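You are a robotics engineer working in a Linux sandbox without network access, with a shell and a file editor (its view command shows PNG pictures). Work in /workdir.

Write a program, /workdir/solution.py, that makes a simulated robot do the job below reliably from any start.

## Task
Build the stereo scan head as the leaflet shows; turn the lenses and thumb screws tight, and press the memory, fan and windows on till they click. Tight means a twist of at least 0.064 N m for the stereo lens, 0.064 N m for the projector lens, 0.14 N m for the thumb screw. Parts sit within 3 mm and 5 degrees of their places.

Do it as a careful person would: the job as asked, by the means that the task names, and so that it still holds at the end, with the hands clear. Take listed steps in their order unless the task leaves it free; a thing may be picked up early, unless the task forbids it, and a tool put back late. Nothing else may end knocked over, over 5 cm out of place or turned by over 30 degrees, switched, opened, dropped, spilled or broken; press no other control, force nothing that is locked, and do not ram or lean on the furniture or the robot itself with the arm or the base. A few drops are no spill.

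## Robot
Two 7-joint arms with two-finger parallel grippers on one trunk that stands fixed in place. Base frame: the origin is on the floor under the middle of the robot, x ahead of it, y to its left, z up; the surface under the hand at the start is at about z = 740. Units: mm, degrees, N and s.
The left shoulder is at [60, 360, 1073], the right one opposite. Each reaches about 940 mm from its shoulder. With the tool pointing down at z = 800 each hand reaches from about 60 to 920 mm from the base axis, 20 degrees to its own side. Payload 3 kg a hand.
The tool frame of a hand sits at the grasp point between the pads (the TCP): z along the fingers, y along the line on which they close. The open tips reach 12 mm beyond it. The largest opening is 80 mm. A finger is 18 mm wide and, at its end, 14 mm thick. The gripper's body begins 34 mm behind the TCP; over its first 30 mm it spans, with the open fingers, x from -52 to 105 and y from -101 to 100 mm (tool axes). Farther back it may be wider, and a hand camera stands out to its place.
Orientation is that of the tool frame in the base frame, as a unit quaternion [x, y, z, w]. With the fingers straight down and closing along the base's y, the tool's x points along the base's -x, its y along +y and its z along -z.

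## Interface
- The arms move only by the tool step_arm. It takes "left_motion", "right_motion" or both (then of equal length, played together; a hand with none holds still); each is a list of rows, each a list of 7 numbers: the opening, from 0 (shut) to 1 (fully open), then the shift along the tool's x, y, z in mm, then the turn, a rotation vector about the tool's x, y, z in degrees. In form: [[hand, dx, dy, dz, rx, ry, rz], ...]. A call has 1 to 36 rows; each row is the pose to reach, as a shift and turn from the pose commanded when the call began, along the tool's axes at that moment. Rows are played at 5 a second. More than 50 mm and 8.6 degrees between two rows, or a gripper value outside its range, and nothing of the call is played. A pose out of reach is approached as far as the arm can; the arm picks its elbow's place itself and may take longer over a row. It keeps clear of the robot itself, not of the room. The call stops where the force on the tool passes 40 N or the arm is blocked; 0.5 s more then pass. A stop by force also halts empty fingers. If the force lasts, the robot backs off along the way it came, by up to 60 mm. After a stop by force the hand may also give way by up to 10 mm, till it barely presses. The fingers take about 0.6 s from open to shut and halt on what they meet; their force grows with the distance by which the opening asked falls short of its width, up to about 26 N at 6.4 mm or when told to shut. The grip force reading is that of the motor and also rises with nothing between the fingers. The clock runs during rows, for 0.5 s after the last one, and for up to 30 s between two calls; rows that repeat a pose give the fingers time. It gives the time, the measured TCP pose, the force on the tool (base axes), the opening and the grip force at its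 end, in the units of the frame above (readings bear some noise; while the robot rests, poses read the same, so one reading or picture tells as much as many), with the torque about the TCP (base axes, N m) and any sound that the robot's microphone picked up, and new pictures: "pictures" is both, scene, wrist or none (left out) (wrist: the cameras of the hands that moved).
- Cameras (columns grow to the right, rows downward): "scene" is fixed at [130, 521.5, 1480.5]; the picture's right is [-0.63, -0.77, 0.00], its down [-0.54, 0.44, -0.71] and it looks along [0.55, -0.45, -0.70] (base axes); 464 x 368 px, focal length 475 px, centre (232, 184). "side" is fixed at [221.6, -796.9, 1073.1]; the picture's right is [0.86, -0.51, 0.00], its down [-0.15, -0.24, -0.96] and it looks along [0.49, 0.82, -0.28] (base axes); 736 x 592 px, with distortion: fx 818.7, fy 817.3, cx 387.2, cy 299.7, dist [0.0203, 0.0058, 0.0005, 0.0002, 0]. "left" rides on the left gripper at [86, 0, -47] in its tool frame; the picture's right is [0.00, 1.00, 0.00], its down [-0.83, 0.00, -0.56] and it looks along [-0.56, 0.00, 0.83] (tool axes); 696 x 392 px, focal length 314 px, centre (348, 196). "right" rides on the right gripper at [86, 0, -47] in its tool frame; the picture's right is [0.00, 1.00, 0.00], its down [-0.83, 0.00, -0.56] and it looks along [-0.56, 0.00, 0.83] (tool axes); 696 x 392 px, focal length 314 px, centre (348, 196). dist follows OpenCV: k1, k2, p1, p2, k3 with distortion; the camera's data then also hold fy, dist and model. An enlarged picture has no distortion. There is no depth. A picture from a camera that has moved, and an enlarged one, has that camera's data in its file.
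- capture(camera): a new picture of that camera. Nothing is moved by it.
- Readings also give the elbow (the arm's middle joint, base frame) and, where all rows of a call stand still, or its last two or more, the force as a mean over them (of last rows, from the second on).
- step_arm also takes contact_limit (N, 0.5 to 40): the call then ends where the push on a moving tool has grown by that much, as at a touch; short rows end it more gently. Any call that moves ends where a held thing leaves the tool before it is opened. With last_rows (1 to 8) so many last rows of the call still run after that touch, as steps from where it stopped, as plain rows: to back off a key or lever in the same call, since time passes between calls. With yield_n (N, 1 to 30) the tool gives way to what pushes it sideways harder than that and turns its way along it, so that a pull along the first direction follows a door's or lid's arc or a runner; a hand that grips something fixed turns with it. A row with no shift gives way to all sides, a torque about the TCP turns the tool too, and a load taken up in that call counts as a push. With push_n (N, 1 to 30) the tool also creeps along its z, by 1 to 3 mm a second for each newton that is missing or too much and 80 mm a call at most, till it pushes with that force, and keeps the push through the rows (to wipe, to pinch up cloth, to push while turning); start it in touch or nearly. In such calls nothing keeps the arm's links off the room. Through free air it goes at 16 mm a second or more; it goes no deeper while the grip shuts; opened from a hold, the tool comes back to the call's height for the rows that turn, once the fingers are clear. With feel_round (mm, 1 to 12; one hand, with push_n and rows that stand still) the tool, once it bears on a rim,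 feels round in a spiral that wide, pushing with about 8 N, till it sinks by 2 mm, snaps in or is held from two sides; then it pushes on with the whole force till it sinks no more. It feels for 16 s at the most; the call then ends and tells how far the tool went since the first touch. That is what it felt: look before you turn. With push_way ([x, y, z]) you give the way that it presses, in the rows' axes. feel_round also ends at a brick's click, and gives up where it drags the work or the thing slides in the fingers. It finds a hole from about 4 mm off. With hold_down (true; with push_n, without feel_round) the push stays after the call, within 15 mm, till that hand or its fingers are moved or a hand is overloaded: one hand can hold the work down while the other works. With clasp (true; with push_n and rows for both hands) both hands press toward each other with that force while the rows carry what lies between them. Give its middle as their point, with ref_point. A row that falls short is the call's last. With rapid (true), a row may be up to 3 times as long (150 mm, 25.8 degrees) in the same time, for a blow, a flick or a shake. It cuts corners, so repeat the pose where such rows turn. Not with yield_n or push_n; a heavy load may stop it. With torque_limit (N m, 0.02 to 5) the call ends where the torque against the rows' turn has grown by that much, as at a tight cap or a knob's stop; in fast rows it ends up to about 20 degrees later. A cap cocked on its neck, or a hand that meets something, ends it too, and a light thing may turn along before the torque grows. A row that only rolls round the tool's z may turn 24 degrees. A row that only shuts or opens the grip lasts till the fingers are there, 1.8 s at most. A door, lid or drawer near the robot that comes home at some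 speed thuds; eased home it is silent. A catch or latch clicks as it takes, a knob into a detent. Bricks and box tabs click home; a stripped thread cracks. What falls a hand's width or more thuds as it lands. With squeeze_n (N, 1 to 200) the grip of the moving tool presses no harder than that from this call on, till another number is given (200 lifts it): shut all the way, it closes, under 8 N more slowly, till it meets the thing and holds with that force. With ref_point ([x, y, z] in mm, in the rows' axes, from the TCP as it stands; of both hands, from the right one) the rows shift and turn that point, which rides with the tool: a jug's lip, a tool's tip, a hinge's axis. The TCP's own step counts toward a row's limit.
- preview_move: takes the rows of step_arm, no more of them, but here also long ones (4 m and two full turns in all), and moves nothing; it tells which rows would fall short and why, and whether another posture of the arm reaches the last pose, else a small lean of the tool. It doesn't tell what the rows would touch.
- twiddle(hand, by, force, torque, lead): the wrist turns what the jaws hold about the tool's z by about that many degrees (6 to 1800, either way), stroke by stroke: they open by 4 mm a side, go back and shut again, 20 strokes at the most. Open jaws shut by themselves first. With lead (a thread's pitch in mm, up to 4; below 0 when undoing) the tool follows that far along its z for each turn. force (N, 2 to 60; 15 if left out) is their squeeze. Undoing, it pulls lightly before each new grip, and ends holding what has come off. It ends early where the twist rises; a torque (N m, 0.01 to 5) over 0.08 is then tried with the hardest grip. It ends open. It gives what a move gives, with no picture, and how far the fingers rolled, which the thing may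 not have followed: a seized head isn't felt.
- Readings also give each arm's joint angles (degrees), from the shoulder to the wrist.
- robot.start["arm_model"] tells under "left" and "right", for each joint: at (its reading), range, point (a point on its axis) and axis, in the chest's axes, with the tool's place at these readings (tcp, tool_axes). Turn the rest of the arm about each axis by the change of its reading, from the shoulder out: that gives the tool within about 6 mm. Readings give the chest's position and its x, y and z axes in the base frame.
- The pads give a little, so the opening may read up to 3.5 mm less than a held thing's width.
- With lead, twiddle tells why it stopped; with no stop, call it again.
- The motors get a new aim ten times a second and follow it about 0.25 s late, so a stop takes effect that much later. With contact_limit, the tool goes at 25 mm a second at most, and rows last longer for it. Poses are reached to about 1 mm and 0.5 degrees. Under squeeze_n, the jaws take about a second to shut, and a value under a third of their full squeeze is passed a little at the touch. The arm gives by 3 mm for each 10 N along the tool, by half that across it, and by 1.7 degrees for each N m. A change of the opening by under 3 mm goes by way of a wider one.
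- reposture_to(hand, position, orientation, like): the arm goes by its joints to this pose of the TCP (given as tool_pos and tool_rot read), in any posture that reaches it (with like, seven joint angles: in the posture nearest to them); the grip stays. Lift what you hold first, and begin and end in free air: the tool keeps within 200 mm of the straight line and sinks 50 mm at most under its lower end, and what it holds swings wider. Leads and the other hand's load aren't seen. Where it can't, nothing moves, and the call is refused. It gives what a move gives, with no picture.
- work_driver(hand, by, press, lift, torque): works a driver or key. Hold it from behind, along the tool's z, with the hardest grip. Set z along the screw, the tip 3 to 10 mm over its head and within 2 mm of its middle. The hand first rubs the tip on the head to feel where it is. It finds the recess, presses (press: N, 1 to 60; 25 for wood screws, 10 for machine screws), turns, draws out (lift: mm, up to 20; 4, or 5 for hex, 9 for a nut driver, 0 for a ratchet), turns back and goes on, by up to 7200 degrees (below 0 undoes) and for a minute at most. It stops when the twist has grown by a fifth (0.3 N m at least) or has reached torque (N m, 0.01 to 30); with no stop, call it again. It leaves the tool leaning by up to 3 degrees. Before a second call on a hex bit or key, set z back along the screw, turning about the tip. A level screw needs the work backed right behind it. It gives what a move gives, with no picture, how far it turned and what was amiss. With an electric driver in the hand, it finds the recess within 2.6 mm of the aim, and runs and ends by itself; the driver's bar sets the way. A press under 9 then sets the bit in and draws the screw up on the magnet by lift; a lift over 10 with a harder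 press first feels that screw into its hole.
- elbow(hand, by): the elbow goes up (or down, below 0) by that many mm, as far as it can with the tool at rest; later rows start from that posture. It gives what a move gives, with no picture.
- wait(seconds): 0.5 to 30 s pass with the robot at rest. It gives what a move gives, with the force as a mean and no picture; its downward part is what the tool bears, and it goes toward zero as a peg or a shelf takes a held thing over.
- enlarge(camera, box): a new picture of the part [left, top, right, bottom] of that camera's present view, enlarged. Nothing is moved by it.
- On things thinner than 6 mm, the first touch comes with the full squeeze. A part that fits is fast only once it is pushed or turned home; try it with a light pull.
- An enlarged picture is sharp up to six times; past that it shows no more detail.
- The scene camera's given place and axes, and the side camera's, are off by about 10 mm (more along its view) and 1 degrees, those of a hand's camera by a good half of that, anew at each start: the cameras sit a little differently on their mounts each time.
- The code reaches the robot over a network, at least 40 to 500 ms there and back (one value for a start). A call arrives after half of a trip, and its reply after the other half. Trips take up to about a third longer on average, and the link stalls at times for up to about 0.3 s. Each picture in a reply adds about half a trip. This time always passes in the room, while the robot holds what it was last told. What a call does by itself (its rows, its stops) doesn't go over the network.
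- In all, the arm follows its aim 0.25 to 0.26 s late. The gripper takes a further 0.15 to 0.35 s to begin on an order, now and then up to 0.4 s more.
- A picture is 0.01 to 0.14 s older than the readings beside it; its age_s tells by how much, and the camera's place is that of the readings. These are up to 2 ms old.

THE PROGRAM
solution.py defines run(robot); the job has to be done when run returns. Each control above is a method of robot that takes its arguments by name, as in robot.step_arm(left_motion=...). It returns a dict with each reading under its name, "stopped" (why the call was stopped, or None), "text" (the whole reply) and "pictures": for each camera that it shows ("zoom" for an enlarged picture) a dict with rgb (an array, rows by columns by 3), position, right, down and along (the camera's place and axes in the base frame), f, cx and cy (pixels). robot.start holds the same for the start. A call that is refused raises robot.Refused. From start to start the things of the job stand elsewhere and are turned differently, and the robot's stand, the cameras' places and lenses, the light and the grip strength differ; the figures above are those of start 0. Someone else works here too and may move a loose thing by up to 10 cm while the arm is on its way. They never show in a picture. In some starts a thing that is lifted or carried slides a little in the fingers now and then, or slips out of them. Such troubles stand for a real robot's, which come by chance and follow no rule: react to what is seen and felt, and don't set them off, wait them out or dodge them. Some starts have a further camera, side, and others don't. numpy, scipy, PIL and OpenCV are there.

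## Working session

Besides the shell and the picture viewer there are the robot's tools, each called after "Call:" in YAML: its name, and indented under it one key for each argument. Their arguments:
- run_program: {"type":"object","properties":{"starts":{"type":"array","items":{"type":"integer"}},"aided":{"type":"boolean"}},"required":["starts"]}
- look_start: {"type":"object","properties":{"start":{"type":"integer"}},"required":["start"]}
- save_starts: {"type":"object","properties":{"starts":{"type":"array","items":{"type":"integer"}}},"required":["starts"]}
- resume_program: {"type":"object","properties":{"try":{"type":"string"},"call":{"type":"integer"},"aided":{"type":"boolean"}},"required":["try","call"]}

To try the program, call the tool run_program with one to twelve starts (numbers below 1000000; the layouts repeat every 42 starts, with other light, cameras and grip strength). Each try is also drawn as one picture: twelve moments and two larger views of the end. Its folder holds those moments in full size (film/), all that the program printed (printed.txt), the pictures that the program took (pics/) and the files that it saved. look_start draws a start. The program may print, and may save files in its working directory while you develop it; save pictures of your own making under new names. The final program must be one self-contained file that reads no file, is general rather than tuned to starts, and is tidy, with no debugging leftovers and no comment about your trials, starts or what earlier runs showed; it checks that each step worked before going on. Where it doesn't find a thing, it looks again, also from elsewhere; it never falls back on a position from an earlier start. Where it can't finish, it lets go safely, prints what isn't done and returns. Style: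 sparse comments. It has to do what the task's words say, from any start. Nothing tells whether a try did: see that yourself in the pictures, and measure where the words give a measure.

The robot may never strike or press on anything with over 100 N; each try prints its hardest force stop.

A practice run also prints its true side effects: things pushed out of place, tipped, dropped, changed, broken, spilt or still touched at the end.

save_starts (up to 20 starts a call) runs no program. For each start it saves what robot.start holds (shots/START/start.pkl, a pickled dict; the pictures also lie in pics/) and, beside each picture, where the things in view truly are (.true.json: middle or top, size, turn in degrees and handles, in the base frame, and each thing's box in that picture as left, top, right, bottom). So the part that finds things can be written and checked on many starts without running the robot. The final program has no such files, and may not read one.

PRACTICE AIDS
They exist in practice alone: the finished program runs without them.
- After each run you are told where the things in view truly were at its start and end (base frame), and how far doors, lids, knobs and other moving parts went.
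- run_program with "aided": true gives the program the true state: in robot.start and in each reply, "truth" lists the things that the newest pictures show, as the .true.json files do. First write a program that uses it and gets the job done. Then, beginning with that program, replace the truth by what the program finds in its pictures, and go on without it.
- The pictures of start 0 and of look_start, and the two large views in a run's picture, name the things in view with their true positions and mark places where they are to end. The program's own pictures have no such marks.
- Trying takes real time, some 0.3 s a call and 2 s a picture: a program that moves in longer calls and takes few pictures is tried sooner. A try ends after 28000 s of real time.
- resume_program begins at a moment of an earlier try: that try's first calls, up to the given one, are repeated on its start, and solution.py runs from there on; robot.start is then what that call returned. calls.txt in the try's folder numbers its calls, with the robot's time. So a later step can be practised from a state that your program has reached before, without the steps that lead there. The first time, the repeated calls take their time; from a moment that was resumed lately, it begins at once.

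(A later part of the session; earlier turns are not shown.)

```bash
cd /workdir && wc -l src/*.py && ls dev runs | head -100
```

```text
    84 src/a_head.py
   310 src/b_vision.py
   189 src/c_things.py
   243 src/c_x_fallen.py
   234 src/d_arm.py
   168 src/e_plan.py
   236 src/e_x_rescue.py
   670 src/f_job.py
    11 src/g_run.py
  2145 total
dev:
base.py
brief.sh
build.py
cal0.pkl
cal0.py
cal1.pkl
cal_s0.pkl
cal_s1.pkl
cal_s2.pkl
cal_s3.pkl
cal_s4.pkl
cal_s5.pkl
cal_s6.pkl
cal_s7.pkl
cal_s8.pkl
cal_s9.pkl
drops.py
e_data.py
e_drop.py
e_hand.py
e_ins.py
e_settle.py
e_tiny.py
e_touch.py
e_tq.py
e_tw.py
ed.py
events.sh
ins.py
lay0.pkl
lay1.pkl
lay2.pkl
lay3.pkl
lay4.pkl
lay5.pkl
lay6.pkl
lay7.pkl
lay8.pkl
lay9.pkl
mont.py
o1.py
o2.py
o3.py
o4.py
o5.py
o6.py
offline.py
show.sh
sights.py
stats.py
t_cal.py
t_cover.py
t_dims.py
t_find.py
t_places.py
t_plan.py
t_rec.py
t_rescue.py
t_sag.py
t_wrist.py
tools.py
x_run.py
x_survey.py

runs:
002_start0
003_start0
004_start0
005_start0
006_start0
007_start0
008_start0
008_start1
008_start2
008_start3
008_start4
008_start5
008_start6
008_start7
008_start8
008_start9
009_start0
010_start0
011_start0
012_start0
013_start0
014_start0
015_start0
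016_start0
017_start0
018_start0
019_start0
020_start0
021_start0
022_start0
023_start0
024_start0
024_start1
024_start2
```

```bash
cd /workdir && cat src/f_job.py
```

```text
# ---------------------------------------------------------------- the job

Step = collections.namedtuple('Step', 'name kind base u entry rest seat click twist')

# A part goes on its base at u along it. Its foot enters at the level `entry`, comes to `rest` under a light
# push and ends at `seat`, clicked home or turned tight.
STEPS = [Step(*s) for s in (
    ('board', BOARD, 'chassis', -62, 31, 25, 25, False, 0),
    ('heat sink', SINK, 'board', -13, 11, 3.1, 3.1, False, 0),
    ('memory', MEMORY, 'board', 22, 9.3, 6.8, 1.6, True, 0),
    ('fan', FAN, 'heat sink', 0, 20, 17, 16, True, 0),
    ('projector', PROJECTOR, 'chassis', 18, 23, 16, 16, False, 0),
    ('left camera', CAMERA, 'chassis', -125, 23, 16, 16, False, 0),
    ('right camera', CAMERA, 'chassis', 125, 23, 16, 16, False, 0),
    ('slide', SLIDE, 'projector', 0, 30, 23.5, 23.5, False, 0),
    ('projector lens', BEAM_LENS, 'projector', 0, 39, 26.4, 24, False, 0.064),
    ('left lens', LENS, 'left camera', 0, 33, 30.2, 28, False, 0.064),
    ('right lens', LENS, 'right camera', 0, 33, 30.2, 28, False, 0.064),
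    ('cartridge', CARTRIDGE, 'chassis', 89, 26, 16, 16, False, 0),
    ('texture camera', TEXTURE, 'chassis', 58, 23, 16, 16, False, 0),
    ('cover', COVER, 'chassis', 0, 28, 16, 16, False, 0),
    ('left screw', SCREW, 'cover', -170, 73, 67, 61, False, 0.14),
    ('right screw', SCREW, 'cover', 170, 73, 67, 61, False, 0.14),
    ('left red window', RED, 'cover', -125, 73, 69.3, 68, True, 0),
    ('white window', WHITE, 'cover', 18, 73, 69.3, 68, True, 0),
    ('green window', GREEN, 'cover', 58, 73, 69.3, 68, True, 0),
    ('right red window', RED, 'cover', 125, 73, 69.3, 68, True, 0))]

# Kind, how many, and the side on which they are laid out (0: either).
KIT = ((COVER, 1, 0), (FULL_RACK, 1, 1), (BOARD, 1, 1), (SINK, 1, 1), (FAN, 1, 1), (RED, 2, 1), (GREEN, 1, 1), (WHITE, 1, 1),
       (PROJECTOR, 1, -1), (CAMERA, 2, -1), (TEXTURE, 1, -1), (CARTRIDGE, 1, -1), (SLIDE, 1, -1), (LENS, 2, -1), (BEAM_LENS, 1, -1))

# The left hand's place, yaw and pitch for the first pictures; the right hand mirrors them.
SURVEY = ((540, 270, 1000, 0, 0), (690, 350, 970, -90, 0), (690, 110, 915, -90, -10), (620, 70, 915, 0, 15),
          (690, 110, 915, 75, 0), (680, 150, 930, 75, -28), (740, 200, 940, 0, 0), (650, 110, 1000, 0, 25))

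# Places over which to look for a thing that is missing.
STATIONS = np.array([(x, k * y, TABLE + 15) for x, y in ((600, 140), (600, 400), (820, 130), (800, 400), (620, 620)) for k in (1, -1)])

PAD_PLANE = turn([90, 0, 0])
PITCH = 0.9  # of the threads


class Bench:
    """Where things are, and moving the hands among them."""

    def __init__(self, robot):
        self.arms = [Arm(robot, 'left'), Arm(robot, 'right')]
        self.things, self.named, self.astray = [], {}, False
        self.leaflet = self.cover_spot = self.target = None

    def obstacles(self, *left_out):
        return Obstacles([t for t in self.things if t not in left_out], self.leaflet)

    def blockers(self, near, subjects):
        return [(t.T, t.kind.solids) for t in self.things if t not in subjects and distance(t.T, near) < t.kind.radius + 150]

    def loose(self, kind):
        return [t for t in self.things if t.kind is kind and t not in self.named.values()]

    def vacant(self, T):
        return 460 < T[0, 3] < 960 and not any(t.covers(T[:3, 3]) for t in self.things)

    def park(self, arm):
        home = hand_pose((480, 430 * arm.sign, 1030), 0)
        if np.linalg.norm(arm.aim[:3, 3] - home[:3, 3]) > 20:
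            arm.move(arm.lifted(arm.aim, 900), home, speed=48)
        if arm.wound():
            arm.unwind()

    def make_way(self, arm):
        for other in self.arms:
            if other is not arm or arm.wound():
                self.park(other)

    def ways_across(self, arm, goal):
        """Paths to over the goal, the lowest first. A load is rather taken round a thing than high over it."""
        lowest = max(arm.aim[2, 3], goal[2, 3])
        for level in np.arange(lowest, max(lowest, 960) + 1, 10):
            start, end = (arm.lifted(T, level) for T in (arm.aim, goal))
            yield start, end
            if arm.held and distance(start, end) > 100:
                line, aside = arm.between(start, end, 10), np.cross(unit((end - start)[:3, 3]), [0, 0, 1])
                detours = (pose(*by * aside) @ line[int(t * len(line))] for by in (40, -40, 80, -80) for t in (0.5, 0.75))
                yield from ((start, via, end) for via in detours if via[0, 3] > 560 and arm.reaches(via))
        yield start, end

    def travel(self, arm, goal, opening=None):
        """Up, across and down, just high enough to clear everything, even if the load should sag."""
        points = hand_skin(round(max(arm.width, opening or 0)))
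        if arm.held:
            points = np.r_[points, apply(inv(arm.at) @ raised(arm.held.T, -20), arm.held.kind.skin)]
        obstacles = self.obstacles(arm.held)
        for attempt in range(2):
            for path in self.ways_across(arm, goal):
                swept = [apply(T, points) for A, B in zip(path, path[1:]) for T in arm.between(A, B, 10)]
                if obstacles.clearance(np.array(swept)).min() > 14:
                    break
            if arm.move((path[0], 25), *path[1:], (goal, 20), speed=22 if arm.held else 40, opening=opening):
                return
            self.park(arm)
        raise Trouble('the way is blocked')

    def look(self, arm, target=None, radius=0.0, subjects=()):
        view = arm.look(target, radius)
        view.blockers += self.blockers(arm.at, subjects)
        return view

    def look_at(self, arm, thing, margin=18):
        return self.look(arm, thing.middle, thing.kind.radius + margin, [thing])

    def vantage(self, arm, thing, wish):
        """The wished pose of the hand, or else one from which the neighbours hide less of the thing."""
        points, blockers, obstacles = apply(thing.T, thing.kind.skin), self.blockers(thing.T, [thing]), self.obstacles()
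        above = [hand_pose(thing.middle + [0, 0, 110], yaw_of(wish @ DOWN) + yaw) @ pose(-x) for yaw in range(0, 360, 45) for x in (20, 50)]
        poses = [wish] + [H for H, cost in zip(above, stance_cost(arm, above, 80, obstacles)) if cost < 2]
        return max(poses, key=lambda H: min(0.75, unhidden(points, apply(H, CAMERA_AT), blockers).mean()))

    def viewpoints(self, point, span, pitches):
        """An arm and three poses from which its camera, `span` away, sees the point from different sides."""
        arm, obstacles = self.arms[int(point[1] < 0)], self.obstacles()
        for tried in (pitches, (5, 20, 35)):
            poses = [hand_pose(point, yaw, pitch) @ pose(*-(CAMERA_AT + span * CAMERA_WAY)) for yaw in range(0, 360, 30) for pitch in tried]
            poses = [H for H, cost in zip(poses, stance_cost(arm, poses, 80, obstacles) + awkward(arm, poses)) if cost < 2.5]
            if len(poses) > 3:
                break
        ball, blockers = point + patch([-8, 8], [-8, 8], [0, 8]), self.blockers(pose(*point), ())
        worth = np.array([0.1 + unhidden(ball, apply(H, CAMERA_AT), blockers).mean() - abs(arm.wrist_turn(H)) / 2000 for H in poses])
        ways, chosen = np.array([H[:3, :3] @ CAMERA_WAY for H in poses]), []
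        for _ in range(min(3, len(poses))):
            chosen.append(worth.argmax())
            worth = worth * np.minimum(np.linalg.norm(ways - ways[chosen[-1]], axis=1), 0.9)
        return arm, sorted((poses[i] for i in chosen), key=arm.wrist_turn, reverse=bool(arm.wrist_turn(arm.at) > 0))

    def look_round(self, point, radius=None, span=260):
        """Three views of the point: close ones, `radius` wide, or else wide ones from above."""
        arm, poses = self.viewpoints(point, *((170, (-20, 0, 20)) if radius else (span, (-20, -5))))
        self.make_way(arm)
        views = []
        for H in poses:
            self.travel(arm, H, opening=80)
            views.append(self.look(arm, point if radius else None, radius))
        return views

    def survey(self):
        views = {}
        for arm in self.arms:
            self.park(arm)
        for arm in self.arms:
            s = arm.sign
            views[s] = []
            for x, y, z, yaw, pitch in SURVEY:
                arm.move(hand_pose((x, y * s, z), yaw * s, pitch))
                views[s].append(arm.look())
            self.park(arm)
            found = find(CHASSIS, views[s][:1], TABLE) or find(CHASSIS, views[s], TABLE)
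            if not found:
                raise Trouble('the chassis is nowhere to be seen')
            chassis = calibrate(views[s][:-1], found[0][1])
        self.named['chassis'] = Thing(CHASSIS, chassis)
        self.things.append(self.named['chassis'])
        self.leaflet = find_leaflet([views[1][-1], views[-1][-1]])
        for kind, count, side in KIT:
            seen = [views[side][i] for i in (0, 1, 6)] if side else views[-1][:-1]
            for score, T in find(kind, seen, TABLE, lambda T: self.vacant(T) and T[1, 3] * side >= 0)[:count]:
                if score > 0.38:
                    self.enter(kind, T)
        for kind, count, side in KIT:
            for _ in range(count - len(self.loose(RACK if kind is FULL_RACK else kind))):
                self.seek(kind, pose(650 if side else 840, 250 * side, TABLE, -90))

    def enter(self, kind, T):
        if kind is FULL_RACK:
            self.things += [Thing(RACK, T), Thing(MEMORY, T @ pose(z=18))] + [Thing(SCREW, T @ pose(u, 0, 6.2)) for u in (-36, -76)]
        else:
            self.things.append(Thing(kind, T))

    def examine(self, kind, point, last):
        """Looks closely at the point, and enters the thing if it is there. Tells whether it was."""
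        for _ in range(2):
            views = self.look_round(point, kind.radius + kind.height / 2 + 14)
            if len(views) < 2:
                break
            middle = (places(kind, views, self.things, self.leaflet, point, 24, 2) or [(0, point)])[0][1]
            T = Sighting(kind, views, middle, self.obstacles()).recognise()
            if T is not None:
                thing = Thing(kind, settled(kind, T))
                if thing.stands and kind.period:
                    thing.T = thing.T @ pose(yaw=kind.period * round(yaw_of(inv(thing.T) @ last) / kind.period))
                if all(np.linalg.norm(t.middle - thing.middle) > 9 or t.kind is not kind for t in self.things):
                    self.things.append(thing)
                    return True
            if np.linalg.norm(middle - point) < 12:
                break
            point = middle
        return False

    def spot_large(self, kind, views, last):
        """Enters the cover or the full rack if the wide views show it. Tells whether they do."""
        for score, T in find(kind, views, TABLE, self.vacant, 90)[:1]:
            note('   spot', kind.name, score, T[:3, 3])
            if score > 0.5:
                self.enter(kind, T)
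                return True
        T = None if kind is FULL_RACK else Sighting(kind, views, last[:3, 3], self.obstacles()).follow(raised(last, -40), 90, 40)
        if T is not None:
            self.enter(kind, settled(kind, T))
        return T is not None

    def seek(self, kind, last):
        """Looks for a thing round its last pose, then all over the table."""
        near, tried = Thing(kind, last).middle, []
        for centre in [np.array([*near[:2], TABLE + 15])] + sorted(STATIONS, key=lambda s: np.linalg.norm(s - near)):
            views = self.look_round(centre, span=330 if kind is COVER else 260)
            if not views:
                continue
            if kind in (COVER, FULL_RACK):
                if self.spot_large(kind, views, last):
                    return
                continue
            for score, point in places(kind, views, self.things, self.leaflet, centre, 240, 6):
                note('   place', kind.name, score, point)
                if all(np.linalg.norm(point - p) > 20 for p in tried):
                    tried.append(point)
                    if self.examine(kind, point, last):
                        return
        raise Trouble(f'the {kind.name} is nowhere to be seen')

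    def follow_rack(self):
        """Finds the rack anew, and with it what stands in it. Tells whether it had moved."""
        rack, = self.loose(RACK)
        load = [t for t in self.things if t is rack or t.kind in RACKED and tilt_of(t.T) < 1 and rack.covers(t.middle)]
        self.things = [t for t in self.things if t not in load]
        views = self.look_round(rack.middle)
        self.things += load
        starts = (search(RACK.model, rack.T @ pose(yaw=yaw), views, 120, 4.0) for yaw in range(-40, 41, 5))
        T, score = max((settle(RACK, T, views, 5, 5) for T in starts), key=lambda found: found[1])
        note('   rack', score, T[:3, 3], yaw_of(T), rack.T[:3, 3], yaw_of(rack.T))
        shift = T @ inv(rack.T)
        if score < 0.45 or distance(T, rack.T) < 4 and abs(yaw_of(shift)) < 4:
            return False
        for thing in load:
            thing.T = shift @ thing.T
        return True

    def relocate(self):
        """Finds the chassis anew, and with it all that is on it."""
        arm, chassis = self.arms[1], self.named['chassis']
        body = self.named.get('cover', chassis)
        self.make_way(arm)
        views = []
        for u in (-90, 90):
            self.travel(arm, hand_pose(apply(chassis.T, [u, -30, 185]), yaw_of(chassis.T) + 90), opening=80)
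            views.append(self.look(arm, subjects=[body]))
        T, score = settle(body.kind, body.T, views, 6, 2)
        if score < 0.45:
            views = self.look_round(body.middle, span=330)
            for view in views:
                view.blockers = view.blockers[:1]
            score, T = max([(score, T)] + find(body.kind, views, body.T[2, 3]), key=lambda found: found[0])
        if score < 0.35:
            raise Trouble('the chassis is nowhere to be seen')
        note('relocate', score, (inv(body.T) @ T)[:2, 3], yaw_of(inv(body.T) @ T))
        self.shift_build(T @ inv(body.T))
        self.astray = False

    def shift_build(self, shift):
        for thing in self.named.values():
            thing.T = shift @ thing.T


class Job(Bench):
    def choose(self, thing, start, goal, pitches=PITCHES):
        obstacles = self.obstacles(thing)
        return cheapest(plan(arm, thing.kind, start, goal, obstacles, pitches) for arm in self.arms)

    def free_spot(self, thing):
        if thing.kind is COVER:
            return self.cover_spot
        others = np.concatenate([apply(t.T, t.kind.skin) for t in self.things if t is not thing])[:, :2]
        spots = patch(np.arange(520, 640, 10), np.arange(-150, 151, 15), [TABLE])
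        room = np.linalg.norm(spots[:, None, :2] - others, axis=-1).min(1)
        return pose(*spots[(np.minimum(room, 125) - 0.05 * np.abs(spots[:, 1])).argmax()])

    def draw_near(self, cover, goal):
        """A plan that draws the cover over the table to within upright reach."""
< truncated lines 287-370 >
...ot arm.reply['stopped']:
            arm.home_in(stop, 0.5)
        if thin:
            arm.press(1.5, 9)
        self.shut_on(thing, way, goal)

    def note_hold(self, arm):
        """Keeps how the camera sees the held thing, so as to tell later whether it has slid."""
        thing = arm.held
        view = self.look_at(arm, thing, 30)
        T = fit(thing.kind.model, thing.T, [view], np.array([2, 2, 0.3, 0.02, 0.02, 0.05]), arm.at @ pose(z=5) @ PAD_PLANE)
        arm.seen = inv(arm.at) @ T if support(thing.kind.model, T, [view])[1] > 0.15 else None
        note('   in hand', support(thing.kind.model, T, [view])[0])

    def drag(self, thing, way):
        arm, shift = way.arm, way.goal @ inv(thing.T)
        self.close_on(thing, way)
        start = raised(arm.aim, 1.5)
        arm.move((start, 2), (shift @ start, 8), contact_limit=12)
        self.release(arm)

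    def check_hold(self, arm):
        """Looks whether the held thing has slid down in the fingers, and allows for it. Tells by how much."""
        if arm.seen is None:
            return 0.0
        thing = arm.held
        view, model, T = self.look_at(arm, thing, 30), thing.kind.model, arm.at @ arm.seen
        drop = max(np.arange(0, 24, 0.7), key=lambda d: support(model, raised(T, -d), [view])[0] - 0.08 * (d > 1.5))
        now = fit(model, raised(T, -drop), [view], np.array([0.05, 0.05, 3, 1e-4, 1e-4, 1e-4]), reaches=(1.0, 0.7))
        drop, score = T[2, 3] - now[2, 3], support(model, now, [view])[0]
        note('   SLID' if drop > 0.9 else '   sag', drop, score)
        if drop > 0.9:
            arm.slid(drop)
        return drop if score > 0.45 else np.inf

    def release(self, arm):
        """Sets the held thing down on what is just below it."""
        thing = arm.held
        arm.press(3, 10)
        arm.press(1, 4)
        arm.let_go(5)
        thing.T = upright(thing.T, TABLE) if tilt_of(thing.T) < 25 else thing.T
        arm.move((backed(arm.aim, 35), 10))

    def put_down(self, arm, goal):
        thing = arm.held
        self.travel(arm, raised(goal, 30) @ inv(arm.hold))
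        self.check_hold(arm)
        arm.move((raised(goal, 4) @ inv(arm.hold), 5), contact_limit=4)
        self.release(arm)
        if tilt_of(goal) > 1 or thing.kind in RACKED:
            self.find_anew(thing)

    def lay_aside(self, arm):
        thing = arm.held
        spot, way = self.free_spot(thing), Plan(0, arm, inv(arm.hold), width=arm.width)
        options = (set_down(thing.kind, way, T, spot, self.obstacles(thing)) for T in (np.eye(4), lying_flat(thing.kind, thing.T)))
        self.put_down(arm, thing.stood if thing.stood is not None else next((w.goal for w in options if w.arm), resting(thing.kind, thing.T, spot)))

    def find_anew(self, thing):
        self.things.remove(thing)
        if thing.kind is COVER or not self.examine(thing.kind, thing.middle, thing.T):
            self.seek(thing.kind, thing.T)

    def hand_over(self, thing, way):
        """The other hand takes the held thing from its top."""
        giver, other, taker = way.arm, way.handover, way.handover.arm
        self.travel(giver, way.goal @ inv(giver.hold))
        views, aside = [self.look_at(giver, thing, 25)], pose(y=70 * taker.sign)
        try:
            far, near = (thing.T @ other.grasp @ pose(z=-back) for back in (80, 40))
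            self.travel(taker, aside @ far, other.width + 2 * other.margin)
            for H in (far, near):
                taker.move((H, 15), contact_limit=6)
                views.append(self.look_at(taker, thing, 25))
                views[-1].blockers.append((giver.at, hand_solids(giver.width)))
            T = Sighting(thing.kind, views, thing.middle, self.obstacles(thing)).follow(thing.T, 14, 12)
            if T is None:
                raise Regrip(f'the {thing.kind.name} is not to be seen in the fingers')
            note('   seen in hand', (inv(thing.T) @ T)[:3, 3], rotvec_of(inv(thing.T) @ T))
            giver.take(thing, inv(giver.at) @ T)
            goal = T @ other.grasp
            if hands_apart(way._replace(grasp=inv(giver.hold)), other) < -0.5:
                raise Regrip(f'the {thing.kind.name} has slid in the fingers')
            if not taker.move((goal @ pose(z=-25), 8), (goal, 4), contact_limit=4):
                raise Regrip('the hands have met')
            taker.home_in(goal, 0.5)
            self.shut_on(thing, other, goal)
        except Trouble as reason:
            taker.let_go()
            self.withdraw(taker)
            raise Regrip(reason)
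        giver.let_go()
        self.withdraw(giver)
        self.note_hold(taker)

    def withdraw(self, arm):
        back = arm.aim @ pose(z=-70)
        arm.move((back, 10), (pose(y=70 * arm.sign) @ back, 25))
        self.park(arm)

    def sight(self, arm, step, spin):
        """From over the place, with the part in hand: the place at its base's foot, as the picture shows it."""
        thing, base = arm.held, self.named[step.base]
        offset = pose(step.u, 0, 0, spin)
        hover = raised(base.T @ offset, 110 if thing.kind is COVER else step.entry + 35)
        self.travel(arm, hover @ inv(arm.hold))
        if self.check_hold(arm) > 6 and thing.kind not in RACKED:
            raise Regrip(f'the {step.name} has slid in the fingers')
        if thing.kind is COVER:
            return base.T @ offset
        view = self.look(arm, apply(base.T @ offset, [0, 0, step.entry]), thing.kind.radius + 30, [base])
        model = base.kind.model
        T = fit(model, search(model, base.T, [view], 3), [view], FLAT * [1, 1, 1, 1, 1, 1e-4 if base.kind.radius > 100 else 1])
        score = support(model, T, [view])[0]
        if score < 0.55 or self.astray:
            T, score = max((T, score + 0.05), settle(base.kind, base.T, [view], 10, 3), key=lambda found: found[1])
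            note('   wide sight', score, (inv(base.T) @ T)[:2, 3], yaw_of(inv(base.T) @ T))
        if score < 0.42:
            self.astray = True
            raise Regrip(f'the {base.kind.name} is not where it was')
        if distance(T, base.T) > 3:
            self.astray = True
            self.shift_build(T @ inv(base.T))
        return T @ offset

    def lower_in(self, arm, step, place, spiral):
        """Lets the held part down into its place, feeling for it if need be. Tells whether it went in."""
        def is_in():
            x, y, z = (inv(place) @ arm.held.T)[:3, 3]
            note('   level', np.array([x, y, z - step.rest]), rotvec_of(inv(place) @ arm.held.T))
            return z < step.rest + 1.1 and math.hypot(x, y) < 3.5
        above = raised(place, step.entry + 3) @ inv(arm.hold)
        if arm.move((above, 8), contact_limit=6):
            arm.home_in(above)
        arm.clicked = False
        arm.press(4, int(step.entry - step.rest) + 9, yield_n=1.5)
        if is_in() or self.check_hold(arm) > 0.9 and is_in():
            return True
        arm.press(5, 18, rock=min(2.5, 90 / arm.held.kind.radius), yield_n=1.5)
        if is_in() or not spiral:
            return is_in()
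        self.astray = True
        arm.press(6, 4, feel_round=spiral)
        return is_in() or self.check_hold(arm) > 0.9 and is_in()

    def click(self, arm):
        for force in (8, 14, 20, 26):
            if not arm.clicked:
                arm.press(force, 6)
        if not arm.clicked:
            arm.press(1, 5)
        return arm.clicked

    def run_down(self, arm, start, step):
        """Turns the part in the fingers, stroke by stroke, till its twist has risen at the thread's end. Tells whether it has."""
        due, rolled, width = (step.rest - step.seat) / PITCH * 360, 0, arm.width
        for _ in range(round(2 * due / STROKE) + 4):
            # A weak grip may slip on the head before it reaches the higher torque.
            risen = arm.twiddle(STROKE, 250 * step.twist, 0.2 if rolled < due + 600 else 0.16, PITCH) > 1.1 * step.twist
            rolled += arm.reply['fingers rolled']
            if arm.width < width / 2:
                raise Lost(f'the {step.name} is not in its thread')
            if arm.width < width + 4:
                arm.let_go(5)
            if risen and rolled < 0.6 * due:
                arm.move(start @ pose(yaw=STROKE))
                arm.twiddle(-STROKE, 250 * step.twist, 0.3, -PITCH)
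                rolled, risen = rolled - STROKE, False
            arm.move(start)
            arm.home_in(start, 0.9)
            if risen:
                return True
        return False

    def tighten(self, thing, step, goal):
        """Turns the part, which stands in its thread, till it is tight. Tells whether it is."""
        depth, obstacles = step.rest - step.seat, self.obstacles(thing)
        tips = thing.kind.grip[1] - 0.75 * depth
        way = cheapest(plan_strokes(arm, thing.kind, thing.T, tips, obstacles) for arm in self.arms)
        if not way.arm:
            raise Trouble(f'the {step.name} is out of reach')
        note('   strokes', way.arm.side, way.cost, yaw_of(way.grasp @ DOWN))
        if not self.approach(thing, way):
            return False
        arm, start = way.arm, thing.T @ way.grasp
        self.close_on(thing, way)
        tight = self.run_down(arm, start, step)
        if tight and thing.kind is SCREW:
            arm.play([start] * 5 + arm.between(start, start @ pose(yaw=STROKE), 10), 0)
            arm.let_go(5)
        arm.move((raised(arm.aim, 20), 8), (raised(arm.aim, 45), 15))
        if not tight:
            raise Trouble(f'the {step.name} does not get tight')
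        thing.T = upright(thing.T, goal[2, 3] - depth)
        self.astray |= not self.is_home(arm, thing, step, goal)
        return True

    def is_home(self, arm, thing, step, place):
        """Looks whether the part, let go, sits in its place."""
        view = self.look_at(arm, thing)
        if support(thing.kind.model, thing.T, [view])[1] < 0.15:
            self.travel(arm, self.vantage(arm, thing, arm.aim))
            view = self.look_at(arm, thing)
        thing.T = along_stripes(thing.kind, fit(thing.kind.model, thing.T, [view]), view)
        off = 0 if not thing.kind.period else abs(wrap(yaw_of(inv(place) @ thing.T), thing.kind.period))
        note('   left', (inv(place) @ thing.T)[:2, 3], off, support(thing.kind.model, thing.T, [view])[0])
        return support(thing.kind.model, thing.T, [view])[0] > 0.45 and distance(place, thing.T) < 3 and off < (2.5 if thing.kind is SLIDE else 4.5)

    def leave(self, arm, step, place):
        """Lets go of the part in its place. Tells whether the step is done."""
        thing = arm.held
        arm.press(1, 5)
        arm.let_go()
        thing.T = upright(thing.T, place[2, 3] + (step.rest if step.twist else step.seat))
        arm.move((raised(arm.aim, 20), 8), (raised(arm.aim, 45), 15))
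        return not step.twist and (self.is_home(arm, thing, step, place) or step.click)

    def insert(self, arm, step, spin):
        """Puts the held part in. Tells whether the step is done."""
        for spiral in (0,) if step.kind is COVER else (0, 2, 4):
            place = self.sight(arm, step, spin)
            if self.lower_in(arm, step, place, spiral) and (not step.click or self.click(arm)):
                return self.leave(arm, step, place)
            arm.lift(15)
        raise Regrip(f'the {step.name} does not go in')

    def carry(self, thing, way, step, goal):
        """Carries out the plan. Tells whether that has finished the step."""
        home = thing.kind is step.kind and np.linalg.norm(((way.handover or way).goal - goal)[:3, 3]) < 1
        if thing.stands and thing.T[2, 3] < TABLE + 1 and thing.kind not in RACKED:
            thing.stood = thing.T
            self.cover_spot = thing.T if thing.kind is COVER else self.cover_spot
            if thing.kind is COVER and not home and abs(way.grasp[0, 3]) + 200 * abs(way.grasp[2, 1]) > 20:
                return self.drag(thing, way)
        self.close_on(thing, way)
        self.note_hold(way.arm)
        try:
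            way.arm.lift(25)
        except Stuck:
            if not (home and step.click and distance(thing.T, goal) < 3):
                raise
            way.arm.press(20, 6)
            return self.leave(way.arm, step, raised(goal, -step.rest))
        try:
            if way.handover:
                self.hand_over(thing, way)
                way = way.handover
            return self.insert(way.arm, step, yaw_of(inv(goal) @ way.goal)) if home else self.put_down(way.arm, way.goal)
        except Regrip as reason:
            note('REGRIP', reason)
            self.lay_aside(way.arm)

    def advance(self, thing, step, goal):
        """Makes the next move for the step. Tells whether that has finished it."""
        self.target = thing
        if step.twist and tilt_of(thing.T) < 10 and distance(thing.T, goal) < 5 and thing.T[2, 3] < goal[2, 3] + 4:
            thing.T = upright(thing.T, goal[2, 3])
            return self.tighten(thing, step, goal)
        self.target, way = self.route(thing, goal)
        note(step.name, '/', self.target.kind.name, 'handover' if way.handover else 'final' if distance(way.goal, goal) < 1 else 'relay', way.arm.side, way.cost, way.grasp[:3, 3], lean_and_yaw(self.target.T @ way.grasp), way.margin, way.width, way.loose)
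        return self.approach(self.target, way) and self.carry(self.target, way, step, goal)

    def recover(self, thing, reason):
        """Draws the hands back and finds the thing that has got away."""
        for arm in self.arms:
            if arm.at[2, 3] < 1000:
                arm.let_go(4)
                arm.move((backed(arm.aim, 40), 10))
        if not (isinstance(reason, Missing) and thing.kind in RACKED and self.follow_rack()):
            self.things.remove(thing)
            self.seek(thing.kind, thing.T)

    def fit_part(self, step):
        def rank(thing):
            far = thing.stands * distance(thing.T, goal)
            return self.choose(thing, thing.T, goal).cost if thing.kind is SCREW and far > 5 else far

        self.astray |= step.kind is COVER
        for attempt in range(16):
            if self.astray:
                self.relocate()
            goal = self.named[step.base].T @ pose(step.u, 0, step.rest)
            thing = min(self.loose(step.kind), key=rank)
            try:
                if self.advance(thing, step, goal):
                    self.named[step.name] = thing
                    return
            except Lost as reason:
                note('LOST', reason)
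                self.recover(self.target, reason)
        raise Trouble(f'the {step.name} does not get into its place')

    def finish(self):
        """Sets down whatever is held, and draws both hands clear."""
        for arm in self.arms:
            with contextlib.suppress(Trouble):
                if arm.held:
                    self.lay_aside(arm)
            with contextlib.suppress(Trouble):
                self.park(arm)
```

```bash
cd /workdir && sed -n 283,375p src/f_job.py; cat src/g_run.py
```

```text
        return pose(*spots[(np.minimum(room, 125) - 0.05 * np.abs(spots[:, 1])).argmax()])

    def draw_near(self, cover, goal):
        """A plan that draws the cover over the table to within upright reach."""
        obstacles, middle = self.obstacles(cover), grasp_pose(COVER, 0, 55, 0)
        way = cheapest(plan_stretch(arm, cover.T, obstacles) for arm in self.arms)
        spots = [pose(-dx, dy) @ cover.T for dx in range(0, 121, 10) for dy in range(-160, 161, 20)]
        spots.sort(key=lambda T: 0.05 * distance(T, cover.T) - min(15, max(a.spare_reach(T @ middle) for a in self.arms)))
        for T in spots if way.arm else ():
            swept = np.array([apply(raised(cover.T + t * (T - cover.T), 18), COVER.skin) for t in np.linspace(0.2, 1, 9)])
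            if (way.arm.reaches(T @ way.grasp, 12) and (obstacles.clearance(swept) > np.linspace(5, 17, 9)).all()
                    and stance_cost(way.arm, [T @ way.grasp], 76, obstacles) < 5 and self.choose(cover, T, goal).cost < 6):
                return way._replace(goal=T)
        return NO_PLAN

    def route_upright(self, thing, goal):
        """A plan that takes the thing to its goal, or else to a place on the table from which that is easier."""
        direct = self.choose(thing, thing.T, goal)
        if thing.kind in RACKED or direct.arm and tilt_of(direct.grasp) > 179:
            return direct
        if thing.kind is COVER:
            return direct if direct.cost < 3 else cheapest([self.draw_near(thing, goal), direct._replace(cost=direct.cost + 20)])
        best, total = direct, direct.cost - 2.5
        for yaw in {yaw_of(goal), yaw_of(thing.T)} if thing.kind.period else (0,):
            spot = self.free_spot(thing) @ pose(yaw=yaw)
            onward = self.choose(thing, spot, goal).cost
            first = self.choose(thing, thing.T, spot) if onward < total else NO_PLAN
            if first.arm and onward + first.cost / 4 < total:
                best, total = first, onward + first.cost / 4
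        return best

    def route(self, thing, goal):
        """The next move: this thing, or else a neighbour that is in the way, and its plan."""
        way = self.route_upright(thing, goal) if thing.stands else NO_PLAN
        if not way.arm:
            way = rescue(thing.kind, thing.T, self.arms, goal, self.free_spot(thing), self.obstacles(thing))
        if way.arm:
            return thing, way
        near = [t for t in self.things if t.stands and t.kind.grip and t.kind not in (*RACKED, COVER) and t is not thing and t not in self.named.values()]
        for other in sorted(near, key=lambda t: distance(t.T, thing.T))[:3]:
            way = self.choose(other, other.T, self.free_spot(other) @ pose(yaw=yaw_of(other.T)))
            if way.arm and distance(other.T, thing.T) < 130:
                return other, way
        raise Trouble(f'there is no way to grip the {thing.kind.name}')

    def approach(self, thing, way):
        """Goes over the thing and looks. Tells whether it lies as the plan took it to."""
        arm, kind, before = way.arm, thing.kind, thing.T
        self.make_way(arm)
        over, opening = backed(thing.T @ way.grasp, 45), min(80, way.width + 2 * way.margin)
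        stands = [self.vantage(arm, thing, over)]
        if kind is MEMORY and thing.stands:
            stands.insert(0, raised(over, 15) @ pose(y=50 * np.sign(over[:2, 1] @ (arm.shoulder - thing.middle)[:2])))
        views = []
        for H in stands:
            self.travel(arm, H, opening)
            views.append(self.look_at(arm, thing))
        if thing.stands:
            T, score = settle(kind, thing.T, views, *((10, 3) if kind is COVER else (5, 8)))
            thing.T = along_stripes(kind, T, views[-1])
        else:
            T = fit(LIKENESS[kind].model, thing.T, views)
            note('   still there', LIKENESS[kind].score(T, views), distance(T, thing.T))
            score = LIKENESS[kind].score(T, views) - 0.15 if distance(T, thing.T) < 4 else 0
        if score < 0.45:
            thing.T = before
            raise Missing(f'the {kind.name} is not where it was')
        if distance(before, thing.T) > 3 or abs(wrap(yaw_of(thing.T) - yaw_of(before))) > 5:
            return False
        if H is not over:
            self.travel(arm, over)
        return True

    def shut_on(self, thing, way, goal):
        arm = way.arm
        arm.grip(0)
        if not max(0 if way.loose else way.width - 4, 0.25 * way.width, 1.2) < arm.width < way.width + 3:
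            raise Lost(f'the {thing.kind.name} is not gripped')
        dx, _, dz = (inv(goal) @ arm.at)[:3, 3]
        arm.take(thing, inv(way.grasp @ pose(dx, 0, dz)))

    def close_on(self, thing, way):
        arm, goal = way.arm, thing.T @ way.grasp
        thin = apply(thing.T, thing.kind.skin)[:, 2].max() - apply(goal, hand_skin(0))[:, 2].min() < 4
        stop = raised(goal, 2 * thin)
        if not arm.move((backed(stop, 22), 10), (stop, 5), contact_limit=8) and np.linalg.norm((arm.at - stop)[:3, 3]) > 2.5:
            raise Lost(f'the fingers met something at the {thing.kind.name}')
        if not arm.reply['stopped']:
            arm.home_in(stop, 0.5)
        if thin:
            arm.press(1.5, 9)
        self.shut_on(thing, way, goal)



def run(robot):
    job = Job(robot)
    try:
        job.survey()
        for step in STEPS:
            job.fit_part(step)
    except (Trouble, robot.Refused) as reason:
        print(f'Stopped, because {reason}. Not done:', ', '.join(step.name for step in STEPS if step.name not in job.named))
    job.finish()
```

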